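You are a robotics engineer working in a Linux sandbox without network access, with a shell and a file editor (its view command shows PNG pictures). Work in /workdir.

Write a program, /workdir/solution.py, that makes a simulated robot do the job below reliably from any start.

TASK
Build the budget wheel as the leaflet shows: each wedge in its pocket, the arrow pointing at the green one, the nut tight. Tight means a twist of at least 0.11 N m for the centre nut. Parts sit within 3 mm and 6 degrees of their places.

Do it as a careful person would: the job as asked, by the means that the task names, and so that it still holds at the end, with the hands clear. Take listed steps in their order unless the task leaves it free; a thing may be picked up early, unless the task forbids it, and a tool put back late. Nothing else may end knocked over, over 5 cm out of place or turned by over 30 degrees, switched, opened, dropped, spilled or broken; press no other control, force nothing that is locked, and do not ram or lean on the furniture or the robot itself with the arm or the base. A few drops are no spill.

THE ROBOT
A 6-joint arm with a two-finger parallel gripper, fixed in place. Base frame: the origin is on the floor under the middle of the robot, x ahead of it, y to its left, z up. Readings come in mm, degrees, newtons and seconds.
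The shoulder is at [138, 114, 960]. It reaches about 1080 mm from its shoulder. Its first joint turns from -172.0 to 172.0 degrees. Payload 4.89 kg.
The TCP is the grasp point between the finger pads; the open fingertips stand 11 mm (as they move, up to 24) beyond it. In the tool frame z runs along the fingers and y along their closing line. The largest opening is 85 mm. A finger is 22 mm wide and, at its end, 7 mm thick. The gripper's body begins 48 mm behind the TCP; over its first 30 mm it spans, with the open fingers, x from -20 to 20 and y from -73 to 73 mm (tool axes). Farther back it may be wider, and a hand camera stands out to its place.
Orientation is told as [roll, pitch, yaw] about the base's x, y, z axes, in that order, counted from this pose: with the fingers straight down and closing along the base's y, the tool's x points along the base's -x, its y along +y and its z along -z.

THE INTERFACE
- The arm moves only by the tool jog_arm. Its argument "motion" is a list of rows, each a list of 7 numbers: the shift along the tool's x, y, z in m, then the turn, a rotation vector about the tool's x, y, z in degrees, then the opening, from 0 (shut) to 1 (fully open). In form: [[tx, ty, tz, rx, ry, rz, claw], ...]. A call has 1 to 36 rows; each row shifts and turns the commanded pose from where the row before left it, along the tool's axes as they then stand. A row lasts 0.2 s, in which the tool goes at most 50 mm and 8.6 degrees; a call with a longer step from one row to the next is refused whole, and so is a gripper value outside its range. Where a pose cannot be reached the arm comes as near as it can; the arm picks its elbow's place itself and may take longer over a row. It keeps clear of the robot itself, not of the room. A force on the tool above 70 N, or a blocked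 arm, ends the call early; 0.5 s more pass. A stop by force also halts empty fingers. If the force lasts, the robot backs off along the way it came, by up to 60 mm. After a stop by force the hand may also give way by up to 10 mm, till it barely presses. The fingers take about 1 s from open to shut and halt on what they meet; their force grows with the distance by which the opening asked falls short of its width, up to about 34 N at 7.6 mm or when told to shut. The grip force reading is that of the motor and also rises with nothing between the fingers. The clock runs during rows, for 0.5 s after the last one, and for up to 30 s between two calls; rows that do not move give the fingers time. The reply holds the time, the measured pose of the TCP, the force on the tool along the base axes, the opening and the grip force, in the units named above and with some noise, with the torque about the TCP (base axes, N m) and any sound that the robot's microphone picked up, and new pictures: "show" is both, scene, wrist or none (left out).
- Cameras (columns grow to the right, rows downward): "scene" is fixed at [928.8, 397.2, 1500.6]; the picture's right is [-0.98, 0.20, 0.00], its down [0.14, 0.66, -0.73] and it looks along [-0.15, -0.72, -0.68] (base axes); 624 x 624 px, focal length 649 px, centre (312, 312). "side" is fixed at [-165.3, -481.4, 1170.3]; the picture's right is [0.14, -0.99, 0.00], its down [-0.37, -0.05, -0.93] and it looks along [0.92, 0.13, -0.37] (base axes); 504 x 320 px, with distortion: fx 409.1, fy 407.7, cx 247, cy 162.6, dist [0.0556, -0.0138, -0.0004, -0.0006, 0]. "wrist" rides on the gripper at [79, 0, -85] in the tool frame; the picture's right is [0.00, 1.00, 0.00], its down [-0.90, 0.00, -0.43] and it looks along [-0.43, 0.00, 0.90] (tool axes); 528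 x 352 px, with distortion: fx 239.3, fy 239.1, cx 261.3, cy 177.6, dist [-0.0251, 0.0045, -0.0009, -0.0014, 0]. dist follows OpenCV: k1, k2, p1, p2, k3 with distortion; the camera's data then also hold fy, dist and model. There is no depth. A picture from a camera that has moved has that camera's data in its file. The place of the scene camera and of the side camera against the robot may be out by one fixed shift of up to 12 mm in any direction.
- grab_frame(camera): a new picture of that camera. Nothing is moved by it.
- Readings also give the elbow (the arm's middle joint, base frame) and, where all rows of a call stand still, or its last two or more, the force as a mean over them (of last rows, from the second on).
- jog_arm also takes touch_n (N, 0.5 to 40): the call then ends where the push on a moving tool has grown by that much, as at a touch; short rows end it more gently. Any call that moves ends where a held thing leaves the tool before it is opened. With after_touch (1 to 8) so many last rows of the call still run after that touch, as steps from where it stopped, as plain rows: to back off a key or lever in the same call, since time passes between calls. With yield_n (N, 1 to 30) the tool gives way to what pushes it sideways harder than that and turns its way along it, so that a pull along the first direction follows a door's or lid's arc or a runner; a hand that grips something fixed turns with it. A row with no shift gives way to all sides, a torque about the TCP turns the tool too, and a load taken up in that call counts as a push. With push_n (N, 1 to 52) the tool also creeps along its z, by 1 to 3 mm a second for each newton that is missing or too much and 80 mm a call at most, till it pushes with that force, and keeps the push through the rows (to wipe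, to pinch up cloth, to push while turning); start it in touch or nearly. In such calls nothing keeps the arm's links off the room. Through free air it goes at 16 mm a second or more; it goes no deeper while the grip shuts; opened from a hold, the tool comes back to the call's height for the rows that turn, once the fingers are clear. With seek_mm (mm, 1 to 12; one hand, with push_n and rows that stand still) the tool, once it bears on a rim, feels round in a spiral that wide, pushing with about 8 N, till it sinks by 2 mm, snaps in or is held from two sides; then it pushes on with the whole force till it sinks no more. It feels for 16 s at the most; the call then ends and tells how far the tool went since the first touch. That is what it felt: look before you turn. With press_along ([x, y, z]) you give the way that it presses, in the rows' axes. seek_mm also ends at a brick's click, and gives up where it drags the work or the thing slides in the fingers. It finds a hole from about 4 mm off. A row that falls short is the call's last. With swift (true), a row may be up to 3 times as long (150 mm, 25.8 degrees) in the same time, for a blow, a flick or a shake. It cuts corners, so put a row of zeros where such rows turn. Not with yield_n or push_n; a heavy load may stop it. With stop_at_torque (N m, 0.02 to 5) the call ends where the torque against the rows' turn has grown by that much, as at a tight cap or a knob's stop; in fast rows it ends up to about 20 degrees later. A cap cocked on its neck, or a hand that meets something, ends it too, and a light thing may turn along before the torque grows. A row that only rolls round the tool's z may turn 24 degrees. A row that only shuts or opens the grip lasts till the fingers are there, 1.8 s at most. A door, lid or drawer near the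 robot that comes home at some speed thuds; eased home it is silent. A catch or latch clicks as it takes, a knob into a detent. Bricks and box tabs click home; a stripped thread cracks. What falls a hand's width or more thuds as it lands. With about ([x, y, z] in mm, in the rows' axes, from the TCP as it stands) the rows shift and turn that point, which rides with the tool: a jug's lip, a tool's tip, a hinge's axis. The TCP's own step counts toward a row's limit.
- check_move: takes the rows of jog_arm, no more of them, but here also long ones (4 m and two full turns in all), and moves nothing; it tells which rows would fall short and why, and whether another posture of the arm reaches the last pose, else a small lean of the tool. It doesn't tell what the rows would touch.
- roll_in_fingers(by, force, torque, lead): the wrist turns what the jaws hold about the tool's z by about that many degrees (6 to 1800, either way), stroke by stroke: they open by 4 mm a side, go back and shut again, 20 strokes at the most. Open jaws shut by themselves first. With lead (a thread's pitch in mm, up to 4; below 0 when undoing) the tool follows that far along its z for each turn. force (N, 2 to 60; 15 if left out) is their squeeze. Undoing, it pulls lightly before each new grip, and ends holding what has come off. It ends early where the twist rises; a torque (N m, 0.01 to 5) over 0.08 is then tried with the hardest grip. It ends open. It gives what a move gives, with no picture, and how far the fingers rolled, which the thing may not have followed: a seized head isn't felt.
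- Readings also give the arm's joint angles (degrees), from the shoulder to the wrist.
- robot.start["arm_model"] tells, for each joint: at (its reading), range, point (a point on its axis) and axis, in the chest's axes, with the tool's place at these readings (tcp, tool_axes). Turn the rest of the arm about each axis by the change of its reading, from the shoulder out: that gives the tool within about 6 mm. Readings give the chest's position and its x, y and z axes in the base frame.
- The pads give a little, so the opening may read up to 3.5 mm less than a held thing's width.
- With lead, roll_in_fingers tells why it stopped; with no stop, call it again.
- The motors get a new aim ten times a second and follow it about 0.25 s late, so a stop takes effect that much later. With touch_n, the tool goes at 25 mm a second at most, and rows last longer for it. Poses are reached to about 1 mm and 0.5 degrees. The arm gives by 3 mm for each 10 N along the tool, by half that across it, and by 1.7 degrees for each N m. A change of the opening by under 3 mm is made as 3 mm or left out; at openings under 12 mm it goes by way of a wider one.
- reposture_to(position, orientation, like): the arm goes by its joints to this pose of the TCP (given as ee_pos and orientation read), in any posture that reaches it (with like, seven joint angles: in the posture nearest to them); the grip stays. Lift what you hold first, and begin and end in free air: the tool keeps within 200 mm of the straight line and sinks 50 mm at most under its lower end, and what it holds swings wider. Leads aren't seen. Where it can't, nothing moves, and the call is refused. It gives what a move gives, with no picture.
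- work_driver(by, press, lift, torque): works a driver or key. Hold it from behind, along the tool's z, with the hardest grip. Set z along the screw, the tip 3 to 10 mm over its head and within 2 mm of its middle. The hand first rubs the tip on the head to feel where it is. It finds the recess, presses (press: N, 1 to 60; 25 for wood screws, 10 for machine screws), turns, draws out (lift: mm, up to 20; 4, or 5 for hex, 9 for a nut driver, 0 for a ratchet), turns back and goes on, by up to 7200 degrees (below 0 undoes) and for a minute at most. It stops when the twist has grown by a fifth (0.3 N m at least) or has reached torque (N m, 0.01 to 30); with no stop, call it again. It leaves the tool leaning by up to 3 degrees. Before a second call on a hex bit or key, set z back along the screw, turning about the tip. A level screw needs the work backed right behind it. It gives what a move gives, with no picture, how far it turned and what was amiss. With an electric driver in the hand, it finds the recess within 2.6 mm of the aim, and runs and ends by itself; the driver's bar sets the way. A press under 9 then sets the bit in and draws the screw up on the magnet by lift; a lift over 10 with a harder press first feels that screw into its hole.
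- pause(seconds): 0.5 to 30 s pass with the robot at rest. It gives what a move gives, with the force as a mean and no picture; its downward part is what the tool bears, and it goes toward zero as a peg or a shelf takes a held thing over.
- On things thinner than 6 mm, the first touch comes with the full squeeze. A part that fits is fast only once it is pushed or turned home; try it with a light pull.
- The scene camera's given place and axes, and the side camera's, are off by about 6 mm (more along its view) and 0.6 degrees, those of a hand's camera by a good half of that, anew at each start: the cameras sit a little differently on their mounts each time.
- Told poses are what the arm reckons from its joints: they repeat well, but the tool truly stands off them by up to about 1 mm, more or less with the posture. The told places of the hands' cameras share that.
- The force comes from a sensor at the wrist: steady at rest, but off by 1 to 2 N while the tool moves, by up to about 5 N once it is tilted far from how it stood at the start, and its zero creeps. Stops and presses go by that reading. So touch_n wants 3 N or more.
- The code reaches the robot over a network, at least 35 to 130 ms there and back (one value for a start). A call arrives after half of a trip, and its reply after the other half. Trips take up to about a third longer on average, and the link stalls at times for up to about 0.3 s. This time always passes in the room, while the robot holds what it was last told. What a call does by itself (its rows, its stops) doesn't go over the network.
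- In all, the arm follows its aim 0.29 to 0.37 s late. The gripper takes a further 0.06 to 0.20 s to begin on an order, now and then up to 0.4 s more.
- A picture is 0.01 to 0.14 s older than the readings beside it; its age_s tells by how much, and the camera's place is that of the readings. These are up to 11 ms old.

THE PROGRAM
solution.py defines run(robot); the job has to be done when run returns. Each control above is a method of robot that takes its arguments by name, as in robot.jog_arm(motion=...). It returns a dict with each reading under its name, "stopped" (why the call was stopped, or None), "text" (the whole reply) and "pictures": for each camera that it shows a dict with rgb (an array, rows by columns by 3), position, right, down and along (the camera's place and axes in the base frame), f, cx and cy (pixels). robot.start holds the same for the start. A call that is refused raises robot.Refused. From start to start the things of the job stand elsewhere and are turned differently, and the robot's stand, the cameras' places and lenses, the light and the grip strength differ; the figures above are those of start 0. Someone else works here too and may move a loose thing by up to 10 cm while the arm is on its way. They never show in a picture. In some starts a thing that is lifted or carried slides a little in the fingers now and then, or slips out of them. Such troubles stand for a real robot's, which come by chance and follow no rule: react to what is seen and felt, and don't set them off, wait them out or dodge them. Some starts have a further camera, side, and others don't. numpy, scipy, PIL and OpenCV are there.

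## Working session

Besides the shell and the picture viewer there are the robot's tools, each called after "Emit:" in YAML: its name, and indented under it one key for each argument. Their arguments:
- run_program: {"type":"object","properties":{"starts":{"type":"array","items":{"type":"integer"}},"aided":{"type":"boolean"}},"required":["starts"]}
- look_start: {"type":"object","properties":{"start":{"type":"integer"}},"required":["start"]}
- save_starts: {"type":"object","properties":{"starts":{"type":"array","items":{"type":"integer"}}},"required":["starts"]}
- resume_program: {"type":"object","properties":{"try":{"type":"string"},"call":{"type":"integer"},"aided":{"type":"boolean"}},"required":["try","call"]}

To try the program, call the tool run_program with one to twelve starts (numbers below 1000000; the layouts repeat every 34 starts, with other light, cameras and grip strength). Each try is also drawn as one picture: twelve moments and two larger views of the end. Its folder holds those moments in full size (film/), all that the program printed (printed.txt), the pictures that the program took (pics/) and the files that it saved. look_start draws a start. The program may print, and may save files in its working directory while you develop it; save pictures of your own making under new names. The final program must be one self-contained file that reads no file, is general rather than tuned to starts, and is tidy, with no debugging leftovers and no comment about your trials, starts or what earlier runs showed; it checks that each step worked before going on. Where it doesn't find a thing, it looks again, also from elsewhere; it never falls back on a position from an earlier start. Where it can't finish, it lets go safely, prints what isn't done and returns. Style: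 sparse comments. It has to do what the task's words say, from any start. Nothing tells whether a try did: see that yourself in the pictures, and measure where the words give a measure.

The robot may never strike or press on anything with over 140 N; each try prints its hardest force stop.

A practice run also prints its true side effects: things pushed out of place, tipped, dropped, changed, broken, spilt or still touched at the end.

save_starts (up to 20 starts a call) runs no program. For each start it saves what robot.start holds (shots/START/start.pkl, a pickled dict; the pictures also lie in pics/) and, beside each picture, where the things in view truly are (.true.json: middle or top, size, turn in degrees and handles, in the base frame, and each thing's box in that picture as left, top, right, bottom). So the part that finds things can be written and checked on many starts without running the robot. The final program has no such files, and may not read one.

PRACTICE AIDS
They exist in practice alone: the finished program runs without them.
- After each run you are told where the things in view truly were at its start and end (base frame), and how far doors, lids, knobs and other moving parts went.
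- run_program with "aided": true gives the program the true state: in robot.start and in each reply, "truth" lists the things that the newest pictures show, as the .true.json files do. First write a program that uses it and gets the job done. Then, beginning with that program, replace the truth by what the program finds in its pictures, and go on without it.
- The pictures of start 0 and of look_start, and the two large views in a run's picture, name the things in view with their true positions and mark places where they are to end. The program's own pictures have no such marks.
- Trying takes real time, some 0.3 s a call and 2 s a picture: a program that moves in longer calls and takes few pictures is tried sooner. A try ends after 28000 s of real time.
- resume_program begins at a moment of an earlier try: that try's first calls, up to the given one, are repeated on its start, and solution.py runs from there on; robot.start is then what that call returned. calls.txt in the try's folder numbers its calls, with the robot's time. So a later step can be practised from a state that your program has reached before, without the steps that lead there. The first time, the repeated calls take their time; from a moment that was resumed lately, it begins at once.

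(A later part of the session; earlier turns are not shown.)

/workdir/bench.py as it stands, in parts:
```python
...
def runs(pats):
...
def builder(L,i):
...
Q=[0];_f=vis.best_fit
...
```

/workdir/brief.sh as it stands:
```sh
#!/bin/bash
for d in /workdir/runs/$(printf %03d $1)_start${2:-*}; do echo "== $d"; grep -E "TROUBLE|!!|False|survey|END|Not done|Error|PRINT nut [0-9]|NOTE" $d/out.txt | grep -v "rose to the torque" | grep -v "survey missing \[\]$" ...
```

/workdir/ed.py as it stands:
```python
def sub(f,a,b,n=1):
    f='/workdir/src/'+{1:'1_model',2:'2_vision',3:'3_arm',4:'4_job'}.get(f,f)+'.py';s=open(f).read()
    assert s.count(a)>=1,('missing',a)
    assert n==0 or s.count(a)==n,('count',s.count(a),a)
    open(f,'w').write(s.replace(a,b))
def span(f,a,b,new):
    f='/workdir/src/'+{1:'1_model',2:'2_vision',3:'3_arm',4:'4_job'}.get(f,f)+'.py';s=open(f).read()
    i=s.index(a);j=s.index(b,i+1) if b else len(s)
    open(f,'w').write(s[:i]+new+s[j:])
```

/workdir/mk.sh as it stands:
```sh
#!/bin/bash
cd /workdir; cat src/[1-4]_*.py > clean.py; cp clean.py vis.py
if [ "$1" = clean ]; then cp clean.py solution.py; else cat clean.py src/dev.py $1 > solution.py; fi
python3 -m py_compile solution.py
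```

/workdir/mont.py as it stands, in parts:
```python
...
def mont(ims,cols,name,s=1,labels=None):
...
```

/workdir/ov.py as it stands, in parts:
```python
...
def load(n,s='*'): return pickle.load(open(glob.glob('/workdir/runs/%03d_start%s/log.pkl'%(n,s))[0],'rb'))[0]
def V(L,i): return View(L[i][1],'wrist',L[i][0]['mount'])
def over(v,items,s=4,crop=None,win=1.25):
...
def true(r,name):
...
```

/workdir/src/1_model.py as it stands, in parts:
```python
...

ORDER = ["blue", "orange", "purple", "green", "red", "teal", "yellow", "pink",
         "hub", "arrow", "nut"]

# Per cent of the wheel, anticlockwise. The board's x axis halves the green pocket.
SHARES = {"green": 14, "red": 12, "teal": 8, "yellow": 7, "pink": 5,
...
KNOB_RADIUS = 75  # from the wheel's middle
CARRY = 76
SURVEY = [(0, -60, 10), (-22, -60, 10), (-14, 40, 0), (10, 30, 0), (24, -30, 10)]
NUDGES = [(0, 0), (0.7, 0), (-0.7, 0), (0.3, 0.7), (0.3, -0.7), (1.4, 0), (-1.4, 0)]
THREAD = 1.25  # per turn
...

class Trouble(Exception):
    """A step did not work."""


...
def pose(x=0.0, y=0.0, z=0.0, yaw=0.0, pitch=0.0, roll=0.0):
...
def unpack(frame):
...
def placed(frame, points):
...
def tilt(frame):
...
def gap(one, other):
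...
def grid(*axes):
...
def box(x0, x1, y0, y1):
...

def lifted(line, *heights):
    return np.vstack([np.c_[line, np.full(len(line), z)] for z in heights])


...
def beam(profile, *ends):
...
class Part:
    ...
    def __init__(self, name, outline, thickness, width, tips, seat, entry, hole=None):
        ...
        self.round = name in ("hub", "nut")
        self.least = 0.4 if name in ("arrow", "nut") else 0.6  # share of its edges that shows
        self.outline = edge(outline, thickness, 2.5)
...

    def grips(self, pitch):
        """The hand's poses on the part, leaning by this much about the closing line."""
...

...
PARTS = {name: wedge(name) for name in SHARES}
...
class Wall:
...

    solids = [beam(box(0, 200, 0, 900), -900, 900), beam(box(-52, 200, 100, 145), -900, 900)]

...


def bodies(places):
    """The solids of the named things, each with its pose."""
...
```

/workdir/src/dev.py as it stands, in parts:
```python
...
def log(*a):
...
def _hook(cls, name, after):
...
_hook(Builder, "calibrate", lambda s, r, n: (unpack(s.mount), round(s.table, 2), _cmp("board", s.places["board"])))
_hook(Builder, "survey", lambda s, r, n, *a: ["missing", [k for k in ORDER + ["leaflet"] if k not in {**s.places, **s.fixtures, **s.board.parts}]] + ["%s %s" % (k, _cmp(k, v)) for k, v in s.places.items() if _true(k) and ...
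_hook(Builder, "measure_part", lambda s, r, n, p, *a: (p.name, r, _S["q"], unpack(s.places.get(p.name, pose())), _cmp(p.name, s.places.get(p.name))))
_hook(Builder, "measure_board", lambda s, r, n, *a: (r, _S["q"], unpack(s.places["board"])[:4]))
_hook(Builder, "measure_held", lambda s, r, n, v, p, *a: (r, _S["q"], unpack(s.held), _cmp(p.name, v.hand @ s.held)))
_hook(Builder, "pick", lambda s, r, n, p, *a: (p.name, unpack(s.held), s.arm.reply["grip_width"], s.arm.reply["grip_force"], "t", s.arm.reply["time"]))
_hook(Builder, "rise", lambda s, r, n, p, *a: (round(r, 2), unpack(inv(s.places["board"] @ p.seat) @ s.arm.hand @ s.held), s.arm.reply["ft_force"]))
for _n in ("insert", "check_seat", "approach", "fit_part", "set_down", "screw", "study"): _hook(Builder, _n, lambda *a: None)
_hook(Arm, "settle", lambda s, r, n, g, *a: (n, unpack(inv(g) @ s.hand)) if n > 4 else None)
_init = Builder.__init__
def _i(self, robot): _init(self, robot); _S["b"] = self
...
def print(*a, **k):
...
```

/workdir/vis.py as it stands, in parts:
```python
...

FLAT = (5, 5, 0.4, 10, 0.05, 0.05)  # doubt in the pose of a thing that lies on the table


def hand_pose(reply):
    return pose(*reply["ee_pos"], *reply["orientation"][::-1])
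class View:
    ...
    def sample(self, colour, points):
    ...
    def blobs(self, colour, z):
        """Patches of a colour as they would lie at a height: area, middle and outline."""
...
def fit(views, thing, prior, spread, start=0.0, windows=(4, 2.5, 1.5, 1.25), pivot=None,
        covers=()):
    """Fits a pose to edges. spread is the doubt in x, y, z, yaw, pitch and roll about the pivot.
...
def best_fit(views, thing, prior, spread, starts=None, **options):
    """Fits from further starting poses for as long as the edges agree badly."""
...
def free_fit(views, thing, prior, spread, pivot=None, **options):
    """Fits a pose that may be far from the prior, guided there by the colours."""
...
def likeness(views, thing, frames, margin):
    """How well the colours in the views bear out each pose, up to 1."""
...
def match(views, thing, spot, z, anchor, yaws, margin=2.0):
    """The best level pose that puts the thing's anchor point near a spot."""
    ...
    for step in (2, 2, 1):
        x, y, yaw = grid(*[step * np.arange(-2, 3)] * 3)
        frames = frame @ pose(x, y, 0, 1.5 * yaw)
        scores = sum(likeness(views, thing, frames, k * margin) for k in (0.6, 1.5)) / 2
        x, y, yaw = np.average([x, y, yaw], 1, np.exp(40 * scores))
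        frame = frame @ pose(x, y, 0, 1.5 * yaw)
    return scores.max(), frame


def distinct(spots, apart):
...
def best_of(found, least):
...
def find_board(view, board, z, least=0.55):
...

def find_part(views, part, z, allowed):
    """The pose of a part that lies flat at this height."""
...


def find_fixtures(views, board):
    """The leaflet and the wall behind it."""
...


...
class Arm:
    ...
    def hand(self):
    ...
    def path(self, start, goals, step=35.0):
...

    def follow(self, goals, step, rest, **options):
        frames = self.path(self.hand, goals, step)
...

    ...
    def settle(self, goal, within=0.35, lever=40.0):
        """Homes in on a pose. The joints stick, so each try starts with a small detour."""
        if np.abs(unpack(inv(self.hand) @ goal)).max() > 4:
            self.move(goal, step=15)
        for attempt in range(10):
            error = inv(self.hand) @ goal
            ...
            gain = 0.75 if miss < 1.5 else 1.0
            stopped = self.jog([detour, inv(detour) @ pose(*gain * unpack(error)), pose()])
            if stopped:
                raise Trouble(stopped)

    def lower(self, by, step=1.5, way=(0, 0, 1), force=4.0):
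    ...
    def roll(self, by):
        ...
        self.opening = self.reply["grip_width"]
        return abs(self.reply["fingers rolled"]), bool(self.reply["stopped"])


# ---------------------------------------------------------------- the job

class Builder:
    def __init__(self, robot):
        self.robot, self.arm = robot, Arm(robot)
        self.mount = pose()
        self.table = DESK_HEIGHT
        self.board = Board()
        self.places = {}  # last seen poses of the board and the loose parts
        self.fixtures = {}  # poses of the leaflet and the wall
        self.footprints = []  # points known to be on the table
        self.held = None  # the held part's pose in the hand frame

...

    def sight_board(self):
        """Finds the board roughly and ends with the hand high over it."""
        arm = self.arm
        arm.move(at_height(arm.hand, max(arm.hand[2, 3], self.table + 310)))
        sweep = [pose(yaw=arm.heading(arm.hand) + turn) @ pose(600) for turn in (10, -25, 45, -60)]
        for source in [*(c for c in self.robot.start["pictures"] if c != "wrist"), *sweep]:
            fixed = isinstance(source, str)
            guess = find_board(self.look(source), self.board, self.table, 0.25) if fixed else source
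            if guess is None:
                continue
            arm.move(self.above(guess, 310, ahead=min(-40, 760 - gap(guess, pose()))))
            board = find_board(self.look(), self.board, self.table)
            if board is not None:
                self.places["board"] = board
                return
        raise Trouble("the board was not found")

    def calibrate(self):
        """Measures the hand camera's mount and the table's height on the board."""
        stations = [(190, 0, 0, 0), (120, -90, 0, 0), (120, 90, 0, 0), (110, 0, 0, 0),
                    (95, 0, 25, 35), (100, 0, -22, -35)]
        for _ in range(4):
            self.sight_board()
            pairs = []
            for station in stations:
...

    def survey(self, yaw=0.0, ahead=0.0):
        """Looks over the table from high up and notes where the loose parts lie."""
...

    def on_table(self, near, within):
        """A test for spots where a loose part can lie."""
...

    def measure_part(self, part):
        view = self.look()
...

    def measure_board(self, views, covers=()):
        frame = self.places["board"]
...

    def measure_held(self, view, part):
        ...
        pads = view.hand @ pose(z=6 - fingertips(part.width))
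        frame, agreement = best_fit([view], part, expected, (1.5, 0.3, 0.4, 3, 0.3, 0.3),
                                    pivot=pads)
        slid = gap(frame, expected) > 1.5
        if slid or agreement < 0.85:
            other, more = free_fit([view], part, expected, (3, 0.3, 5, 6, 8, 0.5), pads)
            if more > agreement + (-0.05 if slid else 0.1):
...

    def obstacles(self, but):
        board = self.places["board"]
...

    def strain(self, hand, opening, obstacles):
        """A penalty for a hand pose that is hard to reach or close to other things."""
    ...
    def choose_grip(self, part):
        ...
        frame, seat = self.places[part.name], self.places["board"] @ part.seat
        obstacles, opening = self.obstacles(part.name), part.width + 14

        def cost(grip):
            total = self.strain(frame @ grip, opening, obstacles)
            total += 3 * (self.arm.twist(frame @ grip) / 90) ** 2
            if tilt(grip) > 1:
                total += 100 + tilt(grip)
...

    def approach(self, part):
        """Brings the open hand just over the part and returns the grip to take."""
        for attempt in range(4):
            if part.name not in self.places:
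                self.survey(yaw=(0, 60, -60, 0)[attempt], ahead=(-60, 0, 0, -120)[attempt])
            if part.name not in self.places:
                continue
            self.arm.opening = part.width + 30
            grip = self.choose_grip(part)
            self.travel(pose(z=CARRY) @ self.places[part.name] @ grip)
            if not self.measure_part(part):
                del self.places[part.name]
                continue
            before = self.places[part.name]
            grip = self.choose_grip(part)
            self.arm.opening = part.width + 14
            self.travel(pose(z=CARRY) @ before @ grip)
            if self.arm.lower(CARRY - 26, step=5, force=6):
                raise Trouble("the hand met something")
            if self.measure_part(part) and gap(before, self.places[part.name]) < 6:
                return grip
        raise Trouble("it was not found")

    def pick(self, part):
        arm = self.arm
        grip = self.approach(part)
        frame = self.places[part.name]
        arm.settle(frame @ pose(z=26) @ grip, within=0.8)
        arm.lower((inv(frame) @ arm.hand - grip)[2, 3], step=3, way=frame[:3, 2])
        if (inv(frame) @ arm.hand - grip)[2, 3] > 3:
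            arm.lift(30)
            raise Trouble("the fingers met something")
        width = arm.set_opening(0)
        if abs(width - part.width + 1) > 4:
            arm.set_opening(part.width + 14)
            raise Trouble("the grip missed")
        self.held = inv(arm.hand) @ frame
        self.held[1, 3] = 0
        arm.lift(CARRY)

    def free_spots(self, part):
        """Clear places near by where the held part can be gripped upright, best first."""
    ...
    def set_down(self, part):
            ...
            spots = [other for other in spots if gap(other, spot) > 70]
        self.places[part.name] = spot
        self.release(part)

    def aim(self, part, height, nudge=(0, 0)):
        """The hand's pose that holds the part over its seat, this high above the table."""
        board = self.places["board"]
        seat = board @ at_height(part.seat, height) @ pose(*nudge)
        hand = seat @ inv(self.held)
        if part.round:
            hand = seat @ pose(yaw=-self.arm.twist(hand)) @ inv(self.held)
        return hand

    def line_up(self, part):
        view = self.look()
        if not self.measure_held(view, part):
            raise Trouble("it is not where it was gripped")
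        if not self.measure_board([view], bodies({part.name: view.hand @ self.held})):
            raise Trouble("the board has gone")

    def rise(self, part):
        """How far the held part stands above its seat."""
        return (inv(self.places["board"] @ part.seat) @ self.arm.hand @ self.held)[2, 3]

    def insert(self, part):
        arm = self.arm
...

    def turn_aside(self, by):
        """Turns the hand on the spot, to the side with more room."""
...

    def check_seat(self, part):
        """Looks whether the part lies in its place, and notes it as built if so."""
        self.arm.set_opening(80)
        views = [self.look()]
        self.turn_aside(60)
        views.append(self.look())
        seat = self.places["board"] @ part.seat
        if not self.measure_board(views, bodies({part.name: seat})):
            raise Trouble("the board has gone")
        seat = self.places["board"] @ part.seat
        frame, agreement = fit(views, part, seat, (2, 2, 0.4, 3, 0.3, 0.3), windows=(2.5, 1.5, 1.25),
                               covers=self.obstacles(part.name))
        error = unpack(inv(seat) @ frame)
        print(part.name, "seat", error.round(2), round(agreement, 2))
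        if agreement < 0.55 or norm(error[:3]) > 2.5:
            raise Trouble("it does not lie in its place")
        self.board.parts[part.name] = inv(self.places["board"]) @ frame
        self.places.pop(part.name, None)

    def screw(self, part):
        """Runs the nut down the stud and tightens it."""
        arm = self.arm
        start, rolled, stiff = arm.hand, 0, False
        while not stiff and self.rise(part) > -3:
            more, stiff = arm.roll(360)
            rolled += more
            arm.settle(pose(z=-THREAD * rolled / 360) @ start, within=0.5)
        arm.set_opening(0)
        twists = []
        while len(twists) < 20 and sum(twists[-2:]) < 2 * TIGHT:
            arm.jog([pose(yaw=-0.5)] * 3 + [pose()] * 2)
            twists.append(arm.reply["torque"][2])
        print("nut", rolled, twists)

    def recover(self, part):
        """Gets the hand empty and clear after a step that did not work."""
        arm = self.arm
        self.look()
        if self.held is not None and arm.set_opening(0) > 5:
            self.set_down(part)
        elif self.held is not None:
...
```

```bash
cd /workdir && cat > /tmp/a.py <<'E'
from bench import *
for name,L in runs(['015*']):
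    r=L[-1][1]; B=true(r,'board'); B0=true(L[3][1],'board')
    print(name,'board moved',unpack(inv(B0)@B)[[0,1,3]],*[ '%s %s'%(n,unpack(inv(B@PARTS[n].seat)@true(r,n))[:4]) for n in ('arrow','nut') if true(r,n) is not None])
L=load(15,21)
ids=[i for i in range(len(L)) if L[i][0]['ctx']==['survey']][:5]; vs=[V(L,i) for i in ids]
b=builder(L,ids[-1]+1)
f=b.places['arrow'];print(unpack(f), placed(inv(b.fixtures['wall']),f[None,:3,3]))
T=[x for x in [true(L[i][1],'arrow') for i in ids] if x is not None][-1]
for g in (f,T):
    print([round(float(likeness([v],PARTS['arrow'],g,3.6)[0]),2) for v in vs],likeness(vs,PARTS['arrow'],g,3.6),fit(vs,PARTS['arrow'],g,FLAT)[1])
mont([over(v,[(PARTS['arrow'],f),(PARTS['arrow'],T)],s=1) for v in vs],3,'a')
E
PYTHONPATH=. python3 /tmp/a.py
```

```text
Traceback (most recent call last):
  File "/tmp/a.py", line 1, in <module>
    from bench import *
  File "/workdir/bench.py", line 1, in <module>
    import sys,vis
  File "/workdir/vis.py", line 6, in <module>
    import cv2
ModuleNotFoundError: No module named 'cv2'
```

View /workdir/v/a.png

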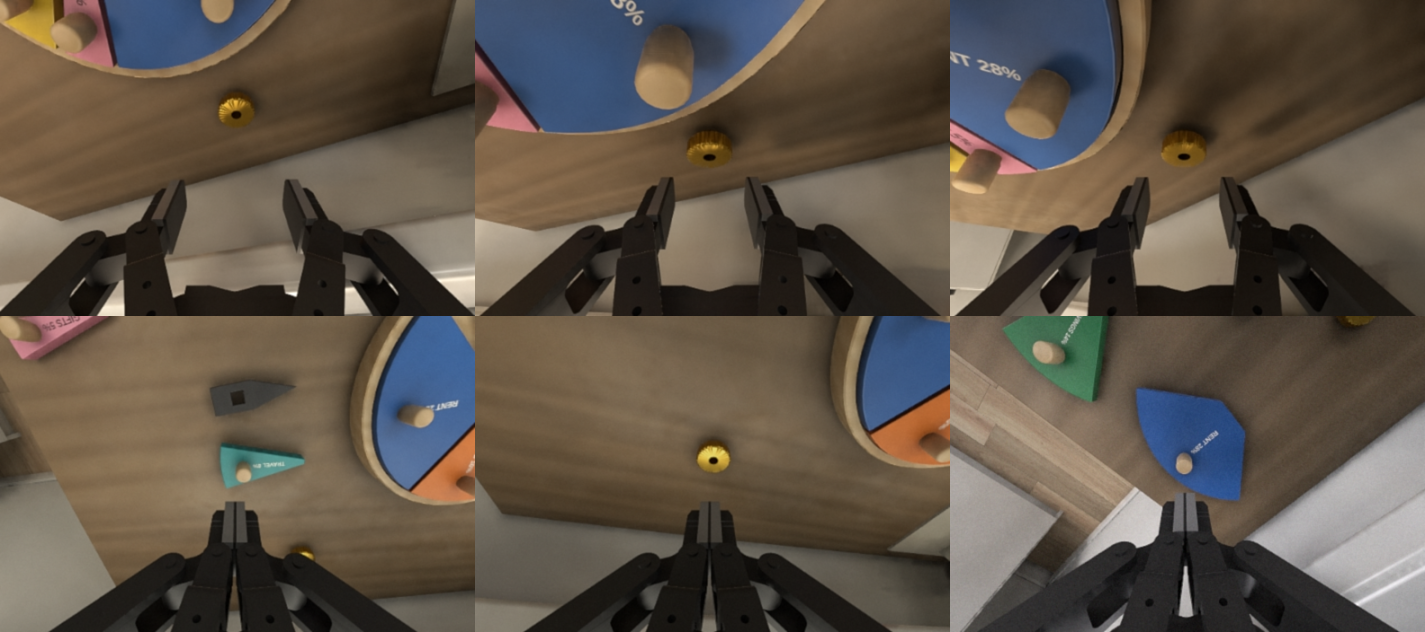

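```bash
cd /workdir && cat > py <<'E'
#!/bin/bash
PYTHONPATH=/workdir:$PYTHONPATH exec python3 "$@"
E
chmod +x py; ./py /tmp/a.py
```

```text
015_start1 board moved [ 0.63  0.78 -0.  ] arrow [-0.41 -0.46  0.   -1.  ] nut [ -0.  -0.   0. 107.]
015_start12 board moved [ 0.  0. -0.] arrow [0.85 0.46 0.   1.  ] nut [ 0.  0.  0. 12.]
015_start2 board moved [ 0. -0.  0.] arrow [0.21 0.07 0.   0.  ] nut [  0.  -0.   0. 128.]
015_start21 board moved [ 0.  0. -0.] arrow [ 0.13  0.49  0.   -0.  ] nut [  0.   0.   0. 110.]
015_start3 board moved [ 0.75 -0.66  0.  ] arrow [-0.55  0.23  0.    0.  ] nut [ -0.   0.   0. 143.]
015_start5 board moved [ 0.67 -0.74  1.  ] arrow [ 0.21  0.67  0.   -1.  ] nut [   0.    0.    0. -160.]
015_start8 board moved [ 0.  0. -0.] arrow [-0.4  -0.48  0.    1.  ] nut [  0.   0.   0. 113.]
015_start9 board moved [0.69 0.72 0.  ] arrow [-0.55 -0.47  0.    0.  ] nut [-0.  0.  0. 63.]
[ 460.44 -182.45  739.76 -120.32   -0.      0.  ] [[-590.37 -213.47   -0.82]]
[0.86, 0.0, 0.0, 0.0, 0.0] [0.86] 0.823432540197376
[0.89, 0.89, 0.89, 0.89, 0.0] [0.89] 0.9947342244111748
```

View /workdir/v/a.png

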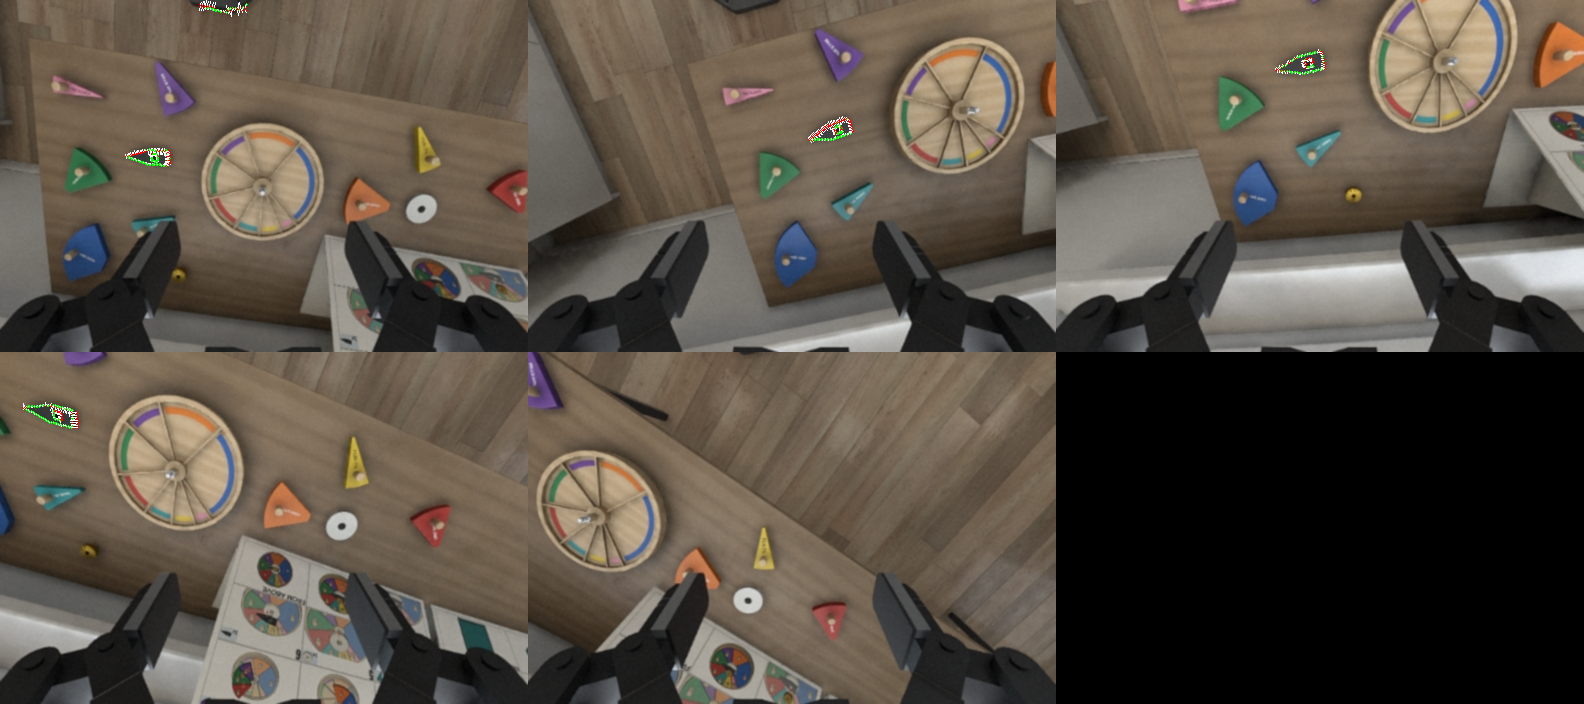

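```bash
cd /workdir && cat > /tmp/a.py <<'E'
from bench import *
L=load(15,21)
ids=[i for i in range(len(L)) if L[i][0]['ctx']==['survey']][:5]; views=[V(L,i) for i in ids]
b=builder(L,ids[-1]+1); part=PARTS['arrow']; z=b.table; allowed=b.on_table(b.places['board'],650)
spots = [spot for view in views for area, spot, _ in view.blobs(part.name, z + 7) if 0.25 < area / part.area < 3.5 and allowed(spot)]
margin = max(2, (views[0].eye[2] - z) / 110)
for spot in distinct(spots,8):
    print(spot,[round(float(match(views, part, spot, z, part.middle, yaws, margin)[0]),2) for yaws in np.arange(0, 360, 10).reshape(4, -1)])
E
./py /tmp/a.py
```

```text
[1155.86 -304.21] [0.19, 0.16, 0.15, 0.18]
[ 569.06 -440.03] [0.57, 0.33, 0.88, 0.28]
[ 460.35 -193.85] [0.89, 0.36, 0.96, 0.32]
[ 346.49 -357.13] [0.38, 0.33, 0.5, 0.16]
[1302.59 -594.02] [1.0, 0.8, 0.97, 0.97]
[1246.16 -217.58] [0.47, 0.46, 0.5, 0.43]
```

```bash
cd /workdir && for p in hub arrow nut pink yellow "blue\|orange\|red\|teal\|green\|purple"; do echo "$p"; grep -h "measure_part \($p\) " runs/01[45]*/out.txt | sed 's/.*\(True\|False\) \[\([0-9.]*\)\].*/\2/' | sort -n | head -12 | tr '\n' ' '; echo; grep -h "PRINT \($p\) seat" runs/01[45]*/out.txt | awk '{print $NF}' | sort -n | head -12 | tr '\n' ' '; echo; done; grep -h "roll_in" runs/015_start3/calls.txt | tail -2; cat > /tmp/a.py <<'E'
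import pickle
S=pickle.load(open('/workdir/runs/015_start3/log.pkl','rb'))[1]
for i in range(262,292):
    r=S[i]['reply']; print(i,S[i]['ctx'][-1],r['ee_pos'],r['orientation'],r['ft_force'],r['torque'],r['grip_width'],r.get('fingers rolled'),r['stopped'])
print(S[282]['reply'].keys())
E
./py /tmp/a.py
```

```text
hub
0.95 0.95 0.97 0.98 0.98 0.99 0.99 0.99 0.99 0.99 1.0 1.0 
0.96 0.97 0.98 0.98 0.99 0.99 0.99 0.99 
arrow
 0.5 0.59 0.77 0.82 0.85 0.86 0.87 0.88 0.89 0.89 0.91 
0.8 0.81 0.82 0.84 0.85 0.89 0.89 0.92 
nut
0.83 0.85 0.85 0.87 0.88 0.88 0.9 0.9 0.9 0.9 0.9 0.9 
0.77 0.78 0.81 0.83 0.83 0.84 0.85 0.86 
pink
0.88 0.9 0.92 0.92 0.92 0.93 0.94 0.94 0.95 0.95 0.96 0.98 
0.78 0.92 0.96 0.96 0.96 0.98 0.99 0.99 
yellow
0.9 0.91 0.91 0.91 0.92 0.92 0.95 0.96 0.97 0.97 0.98 0.98 
0.79 0.83 0.89 0.92 0.92 0.93 0.94 0.96 
blue\|orange\|red\|teal\|green\|purple
0.91 0.91 0.91 0.91 0.92 0.92 0.92 0.92 0.92 0.92 0.92 0.92 
0.73 0.76 0.79 0.79 0.8 0.81 0.83 0.86 0.86 0.88 0.89 0.89 
281 646.2 s roll_in_fingers
282 683.7 s roll_in_fingers
262 insert:nut [646.6, -306.1, 835.9] [0.5, -0.4, -38.9] [-0.4, 0.6, -0.4] [-0.1, -0.05, 0.01] 29.6 None None
263 settle [646.6, -306.1, 835.9] [0.5, -0.4, -38.9] [-0.4, 0.6, -0.4] [-0.1, -0.05, 0.01] 29.6 None None
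264 settle [647.4, -305.2, 836.0] [0.1, -0.6, -39.0] [-0.1, 0.0, -0.2] [0.0, -0.04, 0.0] 29.6 None None
265 settle [646.7, -306.2, 836.3] [0.4, -0.1, -39.0] [0.3, 0.0, -0.1] [-0.01, 0.04, 0.02] 29.6 None None
266 settle [646.5, -304.9, 836.7] [0.4, -0.1, -38.8] [-0.4, 0.2, -0.7] [-0.04, -0.05, 0.0] 29.6 None None
267 settle [647.2, -305.0, 836.2] [0.0, -0.8, -39.1] [-0.5, 0.0, -1.2] [0.0, -0.08, 0.0] 29.6 None None
268 settle [646.9, -306.1, 836.7] [0.3, -0.2, -39.0] [0.1, 1.0, -0.2] [-0.15, 0.02, 0.0] 29.6 None None
269 settle [646.2, -305.1, 836.3] [0.5, -0.6, -39.0] [-0.4, -0.3, -0.3] [0.04, -0.07, 0.02] 29.6 None None
270 insert:nut [646.7, -305.2, 835.9] [0.3, -0.2, -38.9] [-0.4, -0.2, -0.7] [0.03, -0.06, 0.01] 29.6 None None
271 screw:nut [646.9, -305.3, 828.2] [0.3, -0.2, -38.9] [0.0, 0.7, 0.4] [-0.13, 0.0, 0.0] 29.6 None stopped in row 7: the force on the tool changed by as much as was asked; the commanded pose now lies on the row's line, as far along as the tool got
272 settle [647.6, -305.9, 827.2] [0.7, -0.4, -39.0] [-0.4, 0.3, 0.3] [-0.06, -0.05, 0.01] 44.8 360.0 None
273 settle [646.8, -304.7, 827.1] [0.7, -0.5, -39.0] [-0.1, -0.4, 0.1] [0.05, -0.02, 0.01] 44.8 None None
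274 screw:nut [646.8, -305.5, 827.6] [0.1, -0.1, -38.8] [-0.4, 0.0, 0.2] [-0.02, -0.06, 0.01] 44.8 None None
275 screw:nut [647.3, -305.4, 825.3] [0.5, -0.3, -39.1] [-0.4, 0.0, 0.0] [-0.02, -0.06, 0.02] 44.8 360.0 None
276 settle [647.2, -305.9, 824.7] [1.0, -0.2, -39.2] [0.0, 0.6, -0.5] [-0.1, -0.03, 0.01] 44.4 360.0 None
277 screw:nut [647.1, -305.0, 823.9] [0.4, 0.0, -38.6] [-0.4, 0.2, 0.0] [-0.05, -0.08, 0.0] 44.4 None None
278 settle [647.3, -305.9, 823.7] [1.2, 0.2, -39.3] [0.0, 0.8, -0.2] [-0.14, -0.03, 0.0] 44.4 360.0 None
279 settle [647.4, -305.7, 822.8] [0.3, -0.2, -38.7] [-0.5, -0.7, 0.2] [0.09, -0.08, 0.01] 44.4 None None
280 screw:nut [646.4, -305.5, 823.0] [0.3, -0.2, -38.8] [0.1, 1.1, 0.4] [-0.16, 0.0, 0.0] 44.4 None None
281 screw:nut [647.1, -305.5, 822.8] [0.8, 0.1, -39.1] [-0.1, -0.1, 0.5] [-0.01, -0.03, 0.01] 44.4 360.0 None
282 settle [647.5, -305.9, 822.2] [0.8, 0.5, -36.9] [-0.4, 0.2, -0.2] [-0.05, -0.08, 0.0] 44.4 331.0 the twist at the wrist rose to the torque asked for
283 settle [647.5, -305.8, 821.1] [0.5, -0.2, -38.6] [-0.8, -0.4, 0.1] [0.06, -0.14, 0.01] 44.4 None None
284 screw:nut [646.5, -305.4, 820.9] [0.5, -0.2, -38.6] [0.3, 0.2, 0.4] [-0.04, 0.04, 0.02] 44.4 None None
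285 screw:nut [646.8, -305.1, 821.0] [0.5, -0.2, -38.6] [1.9, 1.8, -0.1] [-0.08, -0.07, 0.11] 29.2 None None
286 screw:nut [646.8, -305.1, 821.0] [0.4, -0.2, -39.8] [-0.6, 0.1, 0.0] [0.11, -0.16, 0.14] 29.2 None None
287 screw:nut [646.9, -305.0, 820.9] [0.3, -0.3, -41.3] [0.1, -0.2, -0.4] [-0.24, 0.24, 0.24] 29.2 None None
288 fit_part:nut [646.9, -305.1, 820.9] [0.3, -0.1, -42.9] [1.1, 0.8, -0.4] [-0.25, 0.19, 0.3] 29.2 None None
289 fit_part:nut [646.9, -305.0, 820.9] [0.3, -0.1, -43.4] [-0.4, 0.3, 0.3] [-0.06, -0.07, 0.0] 39.2 None None
290 check_seat:nut [646.8, -305.1, 865.4] [0.3, -0.1, -43.4] [0.4, -0.1, -0.6] [-0.01, 0.04, -0.01] 39.2 None None
291 check_seat:nut [646.9, -305.0, 865.4] [0.3, -0.1, -43.4] [0.5, 0.6, -0.8] [-0.1, 0.05, -0.02] 80.7 None None
dict_keys(['stopped', 'time', 'ee_pos', 'orientation', 'ft_force', 'mean force', 'torque', 'grip_width', 'grip_force', 'joint angles', 'elbow', 'chest position', 'chest axes', 'fingers rolled', 'strokes'])
```

```bash
cd /workdir && cp -r src src_015 && cat > /tmp/e.py <<'E'
from ed import *
# ---- model
span(1,'ORDER = [','# Per cent','''WEDGES = ["blue", "orange", "purple", "green", "red", "teal", "yellow", "pink"]
STACK = ["hub", "arrow", "nut"]

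''')
span(1,'CARRY = 76','\n\nclass Trouble','''THREAD, THREAD_LENGTH = 1.25, 7.5  # the nut's way per turn and in all
TIGHT, TIGHT_ENOUGH = 0.2, 0.15  # N m: the aim, and the least that counts

CARRY = 76  # height of a carried part above the table
HOVER = 26  # height above the grip for the last look at a part
SWEEP = [(0, -60, 10), (-22, -60, 10), (-14, 40, 0), (10, 30, 0), (24, -30, 10)]  # turn, out, pitch
LOOKOUTS = [(0, 0), (60, 0), (-60, -40), (0, -120)]  # yaw and outward shift of a whole sweep
NUDGES = [(0, 0), (0.7, 0), (-0.7, 0), (0.3, 0.7), (0.3, -0.7), (1.4, 0), (-1.4, 0)]
''')
sub(1,'''    def grips(self, pitch):''','''    def doubt(self, spread=(5, 5, 0.4, 10, 0.05, 0.05)):
        """The spread for a fit. A round part's turn can't be seen, so it is held."""
        return np.multiply(spread, (1, 1, 1, 1e-3 if self.round else 1, 1, 1))

    def grips(self, pitch):''')
sub(1,"(5, 5, 0.4, 10, 0.05, 0.05)):","FLAT):")
sub(1,"NUDGES = [","FLAT = (5, 5, 0.4, 10, 0.05, 0.05)  # doubt in the pose of a thing that lies on the table\nNUDGES = [")
sub(1,"beam(box(0, 200, 0, 900), -900, 900)","beam(box(0, 900, 0, 900), -900, 900)")
# ---- vision
sub(2,'''FLAT = (5, 5, 0.4, 10, 0.05, 0.05)  # doubt in the pose of a thing that lies on the table


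''','')
sub(2,'''        x, y, yaw = grid(*[step * np.arange(-2, 3)] * 3)
        frames = frame @ pose(x, y, 0, 1.5 * yaw)
''','''        reach = step * np.arange(-2, 3)
        x, y, yaw = grid(reach, reach, 1.5 * reach if len(yaws) > 1 else 0)
        frames = frame @ pose(x, y, 0, yaw)
''')
sub(2,"frame = frame @ pose(x, y, 0, 1.5 * yaw)","frame = frame @ pose(x, y, 0, yaw)")
span(2,'def find_part','def find_fixtures','''def rough_poses(views, part, heights, allowed):
    """Level poses of a part that the colours suggest, with their scores, best first."""
    sectors = [[0]] if part.round else np.arange(0, 360, 10).reshape(4, -1)
    found = []
    for z in heights:
        spots = [spot for view in views for area, spot, _ in view.blobs(part.name, z + 7)
                 if 0.25 < area / part.area < 3.5 and allowed(spot)]
        margin = max(2, (views[0].eye[2] - z) / 110)
        found += [match(views, part, spot, z, part.middle, yaws, margin)
                  for spot in distinct(spots, 8)[:25] for yaws in sectors]
    return sorted(found, key=lambda item: -item[0])


def find_flat(views, part, z, allowed):
    """The pose of a part that lies flat at this height."""
    fitted = []
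    for score, rough in rough_poses(views, part, [z], allowed)[:8]:
        if score > 0.4:
            frame, agreement = fit(views, part, rough, part.doubt())
            unseen = np.mean([likeness([view], part, frame, 3) < 0.4 for view in views])
            fitted.append((score + agreement - 0.3 * unseen, frame))
    return best_of(fitted, 0.95)


def find_askew(views, part, z, allowed, covers):
    """The pose of a part that may lean, or lie on top of other things."""
    fitted = []
    for score, rough in rough_poses(views, part, z + np.arange(0, 60, 13), allowed)[:5]:
        if score > 0.2:
            frame, agreement = free_fit(views, part, rough, part.doubt((6, 6, 8, 10, 15, 15)),
                                        rough @ pose(*part.middle), covers=covers)
            fitted.append((likeness(views, part, frame, 2)[0] + 2 * agreement, frame))
    return best_of(fitted, 0.5 + 2 * part.least)


''')
# ---- arm
sub(3,'''            stopped = self.jog([detour, inv(detour) @ pose(*gain * unpack(error)), pose()])
            if stopped:
                raise Trouble(stopped)
''','''            if self.jog([detour, inv(detour) @ pose(*gain * unpack(error)), pose()], touch_n=12):
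                raise Trouble("the hand met something")
''')
sub(3,'''        if np.abs(unpack(inv(self.hand) @ goal)).max() > 4:
            self.move(goal, step=15)
''','''        if np.abs(unpack(inv(self.hand) @ goal)).max() > 4:
            self.move(goal, step=5, touch_n=12)
''')
span(3,'    def follow','    def lift','''    def move(self, *goals, step=35.0, **options):
        frames = self.path(self.hand, goals, step)
        stopped = self.jog([*(inv(frames[:-1]) @ frames[1:]), pose()], **options)
        if stopped:
            raise Trouble(stopped)
        if norm((self.hand - goals[-1])[:3, 3]) > 12:
            raise Trouble("a pose was out of reach")

''')
sub(3,'''        return abs(self.reply["fingers rolled"]), bool(self.reply["stopped"])
''','''        return abs(self.reply["fingers rolled"]), bool(self.reply["stopped"])

    def tighten(self):
        """Turns a nut on slowly with the hardest grip; returns the greatest twist that it took."""
        opening, zero, twist = self.opening, self.reply["torque"][2], 0
        self.set_opening(0)
        for _ in range(18):
            self.jog([pose(yaw=-0.5)] * 3 + [pose()] * 2)
            twist = max(twist, self.reply["torque"][2] - zero)
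            if twist > TIGHT:
                break
        self.set_opening(opening)
        return twist
''')
# ---- job
sub(4,'''        self.held = None  # the held''','''        self.blocked = []  # hand poses where a grip met something
        self.held = None  # the held''')
span(4,'    def sight_board','    def calibrate','''    def sight_board(self):
        """Finds the board and ends with the open hand high over it."""
        heading = self.arm.heading(self.arm.hand)
        self.arm.opening = 85
        sweep = [pose(yaw=heading + turn) @ pose(600) for turn in (10, -25, 45, -60)]
        for source in [*(c for c in self.robot.start["pictures"] if c != "wrist"), *sweep]:
            fixed = isinstance(source, str)
            guess = find_board(self.look(source), self.board, self.table, 0.25) if fixed else source
            if guess is None:
                continue
            self.travel(self.above(guess, 310, ahead=min(-40, 760 - gap(guess, pose()))))
            view = self.look()
            board = find_board(view, self.board, self.table)
            if board is not None:
                self.places["board"] = board
                self.measure_board([view])
                return
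        raise Trouble("the board was not found")

''')
sub(4,'''            self.sight_board()
            pairs = []''','''            self.arm.lift(max(0, self.table + 310 - self.arm.hand[2, 3]))
            self.sight_board()
            pairs = []''')
span(4,'    def survey','    def on_table','''    def survey(self, yaw, ahead):
        """Looks over the table from high up and notes where the loose parts lie."""
        board = self.places["board"]
        self.arm.opening = 85
        views = []
        for turn, more, pitch in SWEEP:
            spot = pose(yaw=turn) @ board
            outward = min(ahead + more, 800 - gap(spot, pose()))
            self.travel(self.above(spot, 320, 0, pitch, outward) @ pose(yaw=yaw))
            views.append(self.look())
        self.fixtures = self.fixtures or find_fixtures(views, board)
        for name in self.missing():
            frame = find_flat(views, PARTS[name], self.table, self.on_table(board, 650))
            if frame is not None:
                self.places[name] = frame
        for solid, frame in self.obstacles():
            self.footprints += list(placed(frame, solid.corners)[:, :2])

    def missing(self):
        return [name for name in WEDGES + STACK if name not in self.board.parts]

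''')
span(4,'    def measure_part','    def measure_board','''    def locate(self, part):
        """Measures a loose part at its last place, or else looks for it all over the table."""
        for lookout in [None, *LOOKOUTS]:
            if lookout:
                self.survey(*lookout)
            if part.name in self.places:
                self.arm.opening = part.width + 30
                self.travel(pose(z=CARRY) @ self.places[part.name] @ self.choose_grip(part))
                if self.measure_flat(part) or self.study(part):
                    return
        raise Trouble("it was not found")

    def measure_flat(self, part):
        view = self.look()
        rough = find_flat([view], part, self.table, self.on_table(self.places[part.name], 170))
        if rough is None:
            return False
        self.places[part.name], agreement = best_fit([view], part, rough, part.doubt())
        return agreement > 0.8

    def study(self, part):
        """Measures a part from three sides, however it lies."""
        last, views = self.places[part.name], []
        self.arm.opening = 85
        for yaw in (-70, 0, 70):
            hands = [self.above(last, 140, ahead=ahead) @ pose(yaw=yaw) for ahead in (0, -50, -100)]
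            self.travel(min(hands, key=lambda hand: self.strain(hand, 85, [])))
            views.append(self.look())
        frame = find_askew(views, part, self.table, self.on_table(last, 170), self.obstacles(part))
        if frame is not None:
            self.places[part.name] = frame
        return frame is not None

    def confirm(self, part):
        """Refines a part's pose from close by; False if it is no longer there."""
        view, before = self.look(), self.places[part.name]
        frame, agreement = best_fit([view], part, before, part.doubt(), covers=self.obstacles(part))
        self.places[part.name] = frame
        return (agreement > part.least and gap(before, frame) < 6
                and likeness([view], part, frame, 2)[0] > 0.25)

''')
sub(4,'''best_fit([view], part, expected, (1.5, 0.3, 0.4, 3, 0.3, 0.3),
                                    pivot=pads)''','''best_fit([view], part, expected, firm, pivot=pads)''')
sub(4,"(3, 0.3, 5, 6, 8, 0.5), pads)","loose, pads)")
sub(4,'''        frame, agreement = best_fit([view], part, expected, firm''','''        firm, loose = part.doubt((1.5, 0.3, 0.4, 3, 0.3, 0.3)), part.doubt((3, 0.3, 5, 6, 8, 0.5))
        frame, agreement = best_fit([view], part, expected, firm''')
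span(4,'    def obstacles','    def strain','''    def obstacles(self, but=None):
        board = self.places["board"]
        things = {**self.places, **{name: board @ seat for name, seat in self.board.parts.items()}}
        if but:
            things.pop(but.name, None)
        return bodies(things)

''')
sub(4,"self.obstacles(part.name)","self.obstacles(part)",0)
sub(4,'''            total += 3 * (self.arm.twist(frame @ grip) / 90) ** 2
''','''            total += 3 * (self.arm.twist(hand) / 90) ** 2
            total += 150 * sum(gap(hand, other) < 25 and norm((hand - other)[:3, :3]) < 0.6
                               for other in self.blocked)
''')
sub(4,'''            total = self.strain(frame @ grip, opening, obstacles)
''','''            hand = frame @ grip
            total = self.strain(hand, opening, obstacles)
''')
span(4,'    def approach','    def free_spots','''    def approach(self, part):
        """Brings the open hand just over the part and returns the grip to take."""
        for _ in range(3):
            self.locate(part)
            grip = self.choose_grip(part)
            self.arm.opening = part.width + 14
            self.travel(pose(z=CARRY - HOVER) @ self.places[part.name] @ pose(z=HOVER) @ grip)
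            if self.arm.lower(CARRY - HOVER, step=5, force=6):
                self.blocked.append(self.arm.hand)
                raise Trouble("the hand met something")
            if self.confirm(part):
                return grip
        raise Trouble("it could not be made out from close by")

    def grasp(self, part):
        arm = self.arm
        grip = self.approach(part)
        frame = self.places[part.name]
        arm.settle(frame @ pose(z=HOVER) @ grip, within=0.8)
        arm.lower((inv(frame) @ arm.hand - grip)[2, 3], step=3, way=frame[:3, 2])
        if (inv(frame) @ arm.hand - grip)[2, 3] > 3:
            self.blocked.append(arm.hand)
            arm.lift(HOVER)
            raise Trouble("the fingers met something")
        if not -5 < arm.set_opening(0) - part.width < 3:
            raise Trouble("the grip missed")
        self.held = inv(arm.hand) @ frame
        self.held[1, 3] = 0

    def grasp_upright(self, part):
        """Grips a part from above, first moving it to a better place if the hand has to lean."""
        for _ in range(3):
            self.grasp(part)
            if tilt(self.held) < 4:
                return
            self.arm.lift(CARRY)
            self.set_down(part)
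        raise Trouble("it could not be gripped from above")

''')
sub(4,'''        self.places[part.name] = spot
        self.release(part)
''','''        self.release(part)

    def release(self, part):
        if self.held is not None:
            self.places[part.name], self.held = self.arm.hand @ self.held, None
        self.arm.set_opening(max(part.width, self.arm.reply["grip_width"]) + 9)
        self.arm.lift(45 if self.arm.hand[2, 3] < self.table + 130 else 0)

    def let_go(self, part):
        """Gets the hand empty and clear after a step that did not work."""
        if self.held is not None and self.arm.set_opening(0) > 5:
            self.set_down(part)
        else:
            self.release(part)

    # ------------------------------------------------------------ building
''')
span(4,'    def line_up','    def rise','''    def line_up(self, part):
        """Measures the held part and the board; tells whether the seat is right below."""
        view = self.look()
        if not self.measure_held(view, part):
            raise Trouble("it is not where it was gripped")
        if not self.measure_board([view], bodies({part.name: view.hand @ self.held})):
            raise Trouble("the board has gone")
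        return gap(self.aim(part, 0), view.hand) < 10

''')
span(4,'    def insert','    def turn_aside','''    def seated(self, part, spare=0.0):
        """Whether the part was last seen in its place, or at most this much above it."""
        seat = self.places["board"] @ part.seat
        x, y, z, yaw, *lean = unpack(inv(seat) @ self.places[part.name])
        return (norm([x, y, z - np.clip(z, 0, spare)]) < 2.5 and norm(lean) < 5
                and (part.round or abs(yaw) < 5))

    def insert(self, part):
        arm = self.arm
        arm.lift(CARRY)
        for _ in range(3):
            self.travel(self.aim(part, CARRY + 2), part)
            if self.line_up(part):
                break
        arm.settle(self.aim(part, CARRY), within=0.8)
        for nudge in NUDGES:
            arm.lower(arm.hand[2, 3] - self.aim(part, part.entry + 3)[2, 3], step=4)
            if not self.line_up(part):
                raise Trouble("the board has moved")
            arm.settle(self.aim(part, part.entry + 3, nudge), 0.3, 10 if part.round else 50)
            arm.lower(self.rise(part) + 2)
            if self.rise(part) < part.thread + 2:
                return
            arm.move(self.aim(part, part.entry + 4), step=5)
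        raise Trouble("it would not go in")

    def screw(self, part):
        """Runs the nut down the stud and tightens it."""
        arm = self.arm
        start, height, rolled = arm.hand, min(self.rise(part), part.thread), 0
        self.places[part.name], self.held = arm.hand @ self.held, None
        for _ in range(14):
            more, stiff = arm.roll(360)
            rolled += more
            sunk = THREAD * rolled / 360
            arm.settle(pose(z=-sunk) @ start, within=0.5)
            if (stiff or sunk > height + 1) and arm.tighten() >= TIGHT_ENOUGH:
                if sunk > height - 2:
                    return
                arm.roll(-rolled - 90)
                raise Trouble("it jammed on the thread")
            if sunk > height + 2:
                break
        raise Trouble("it did not get tight")

''')
span(4,'    def check_seat',None,'''    def check_seat(self, part):
        """Looks whether the part lies in its place, and notes it as built if so."""
        self.arm.set_opening(80)
        views = [self.look()]
        self.turn_aside(60)
        views.append(self.look())
        if not self.measure_board(views, bodies({part.name: self.places["board"] @ part.seat})):
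            raise Trouble("the board has gone")
        self.places[part.name], agreement = fit(
            views, part, self.places["board"] @ part.seat, part.doubt((2, 2, 0.4, 3, 0.3, 0.3)),
            windows=(2.5, 1.5, 1.25), covers=self.obstacles(part))
        if agreement < 0.55 or not self.seated(part):
            if not (self.study(part) and self.seated(part)):
                raise Trouble("it does not lie in its place")
        self.board.parts[part.name] = inv(self.places["board"]) @ self.places.pop(part.name)

    def fit_part(self, part):
        for attempt in range(7):
            try:
                if attempt > 0:
                    self.let_go(part)
                    self.sight_board()
                if attempt in (3, 5):
                    self.survey(*LOOKOUTS[0])
                self.grasp_upright(part)
                if not self.seated(part, part.thread):
                    self.insert(part)
                if part.thread:
                    self.screw(part)
                self.release(part)
                self.check_seat(part)
                return
            except (Trouble, self.robot.Refused) as trouble:
                print(f"{part.name}: {trouble}")
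        self.let_go(part)
        raise Trouble(f"{part.name} could not be fitted")

    def empty_pockets(self):
        """Looks over the whole wheel for wedges that are no longer in it."""
        self.travel(self.above(self.places["board"], 190))
        view = self.look()
        if not self.measure_board([view]):
            raise Trouble("the board has gone")
        faces = {name: placed(self.places["board"] @ PARTS[name].seat,
                              (PARTS[name].outline[:, :3] + PARTS[name].middle) / 2)
                 for name in WEDGES}
        return [name for name in WEDGES if np.mean(view.sample(name, faces[name]) == 0) > 0.75]

    def fit_wedges(self):
        names = WEDGES
        for _ in range(3):
            for name in names:
                self.fit_part(PARTS[name])
            names = self.empty_pockets()
            if not names:
                return
            for name in names:
                self.places[name] = self.places["board"] @ self.board.parts.pop(name)
        raise Trouble("the wedges do not stay in their pockets")

    def build(self):
        self.calibrate()
        for lookout in LOOKOUTS:
            self.survey(*lookout)
            if self.fixtures and all(name in self.places for name in PARTS):
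                break
        self.fit_wedges()
        for name in STACK:
            self.fit_part(PARTS[name])
        self.travel(self.above(self.places["board"], 220))


def run(robot):
    builder = Builder(robot)
    try:
        builder.build()
    except (Trouble, robot.Refused) as trouble:
        print("Stopped:", trouble)
    if builder.missing():
        print("Not fitted:", ", ".join(builder.missing()))
    else:
        print("The wheel is built and its nut is tight.")
''')
sub(1,'''        self.least =''','''        self.thread = THREAD_LENGTH if name == "nut" else 0
        self.least =''')
sub('dev','ORDER + ["leaflet"]','WEDGES + STACK + ["leaflet"]')
sub('dev','''_hook(Builder, "measure_part", lambda''','''for _n in ("measure_flat", "confirm", "study"): _hook(Builder, _n, lambda''')
sub('dev','_hook(Builder, "pick"','_hook(Builder, "grasp"')
sub('dev',', "screw", "study"):',', "screw"):')
sub('dev','''_init = Builder.__init__''','''_hook(Arm, "tighten", lambda s, r, n: ("NOTE", round(r, 2), n))
_hook(Arm, "roll", lambda s, r, n, *a: (a, r))
_hook(Builder, "empty_pockets", lambda s, r, n: ("NOTE" if r else "", r))
_hook(Builder, "seated", lambda s, r, n, p, *a: (p.name, "yes" if r else "no", unpack(inv(s.places["board"] @ p.seat) @ s.places[p.name])) if r or not a else None)
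_init = Builder.__init__''')
E
./py /tmp/e.py && ./mk.sh && sed -i 's/PRINT nut \[0-9\]/study|PRINT (Stop|Not)/' brief.sh
cat > /tmp/a.py <<'E'
from bench import *
import time
S=collections.defaultdict(list)
for name,L in runs(sys.argv[1].split(',')):
    for i,(st,r) in enumerate(L):
        if not st['ctx'] or 'wrist' not in r['pictures']: continue
        c,_,n=st['ctx'][-1].partition(':'); k=n if n in('hub','arrow','nut','pink') else 'wedge'
        if c=='measure_part' and n in st['places'] and true(r,n) is not None:
            low=st['opening']<PARTS[n].width+20
            b=builder(L,i); ok=(b.confirm if low else b.measure_flat)(PARTS[n]); e=unpack(inv(true(r,n))@b.places[n])
            lk=likeness([V(L,i)],PARTS[n],b.places[n],2)[0]
            if PARTS[n].round: e[3]=0
            S['low' if low else 'high',k].append(np.r_[e[:4],lk,Q[0]])
            if not ok or norm(e[:2])>2: print(name,i,low,n,ok,e[:4],round(Q[0],2),lk)
for k in sorted(S):
    a=np.array(S[k]); print(k,len(a),np.sqrt((a[:,:-2]**2).mean(0)),'lk',a[:,-2].min().round(2),'q',a[:,-1].mean().round(3),a[:,-1].min().round(2))
E
nproc; time ./py /tmp/a.py '014*,015*'
```

```text
2
014_start21 14 True blue False [13.74 80.29 -0.38  2.55] 0.04 0.03225806451612903
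015_start12 95 False nut False [-0.67 -0.37  0.11  0.  ] 0.79 1.0
015_start21 71 False arrow False [ -63.35 -194.14   -0.23   18.41] 0.5 0.18181818181818182
015_start21 72 True arrow False [ -63.49 -190.19   -0.11   17.36] 0.32 0.2
015_start21 73 False arrow False [  68.5  -196.5    -0.21   -5.72] 0.32 0.0
015_start3 32 True green False [ 22.43 -49.92   0.46   3.27] 0.09 -0.038461538461538464
015_start8 88 True hub False [-52.49 -67.71  -0.55   0.  ] 0.18 0.0
015_start8 95 False arrow False [ 0.34  1.03 -0.51 -0.32] 0.77 0.9428571428571428
('high', 'arrow') 10 [29.51 87.35  0.49  6.11] lk 0.0 q 0.798 0.32
('high', 'hub') 9 [0.7  0.45 0.57 0.  ] lk 1.0 q 0.989 0.97
('high', 'nut') 15 [0.54 0.56 0.63 0.  ] lk 0.94 q 0.912 0.79
('high', 'pink') 8 [0.26 0.72 0.5  0.34] lk 0.82 q 0.974 0.94
('high', 'wedge') 83 [0.41 0.52 0.51 0.34] lk 0.93 q 0.969 0.92
('low', 'arrow') 9 [21.17 63.4   0.57  5.79] lk 0.2 q 0.834 0.32
('low', 'hub') 9 [17.51 22.57  0.58  0.  ] lk 0.0 q 0.901 0.18
('low', 'nut') 15 [0.5  0.69 0.65 0.  ] lk 0.92 q 0.879 0.77
('low', 'pink') 8 [0.29 0.67 0.48 0.37] lk 0.84 q 0.92 0.88
('low', 'wedge') 83 [ 2.91 10.39  0.55  0.58] lk -0.04 q 0.924 0.04
real	0m42.114s
user	0m41.787s
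sys	0m0.764s
```

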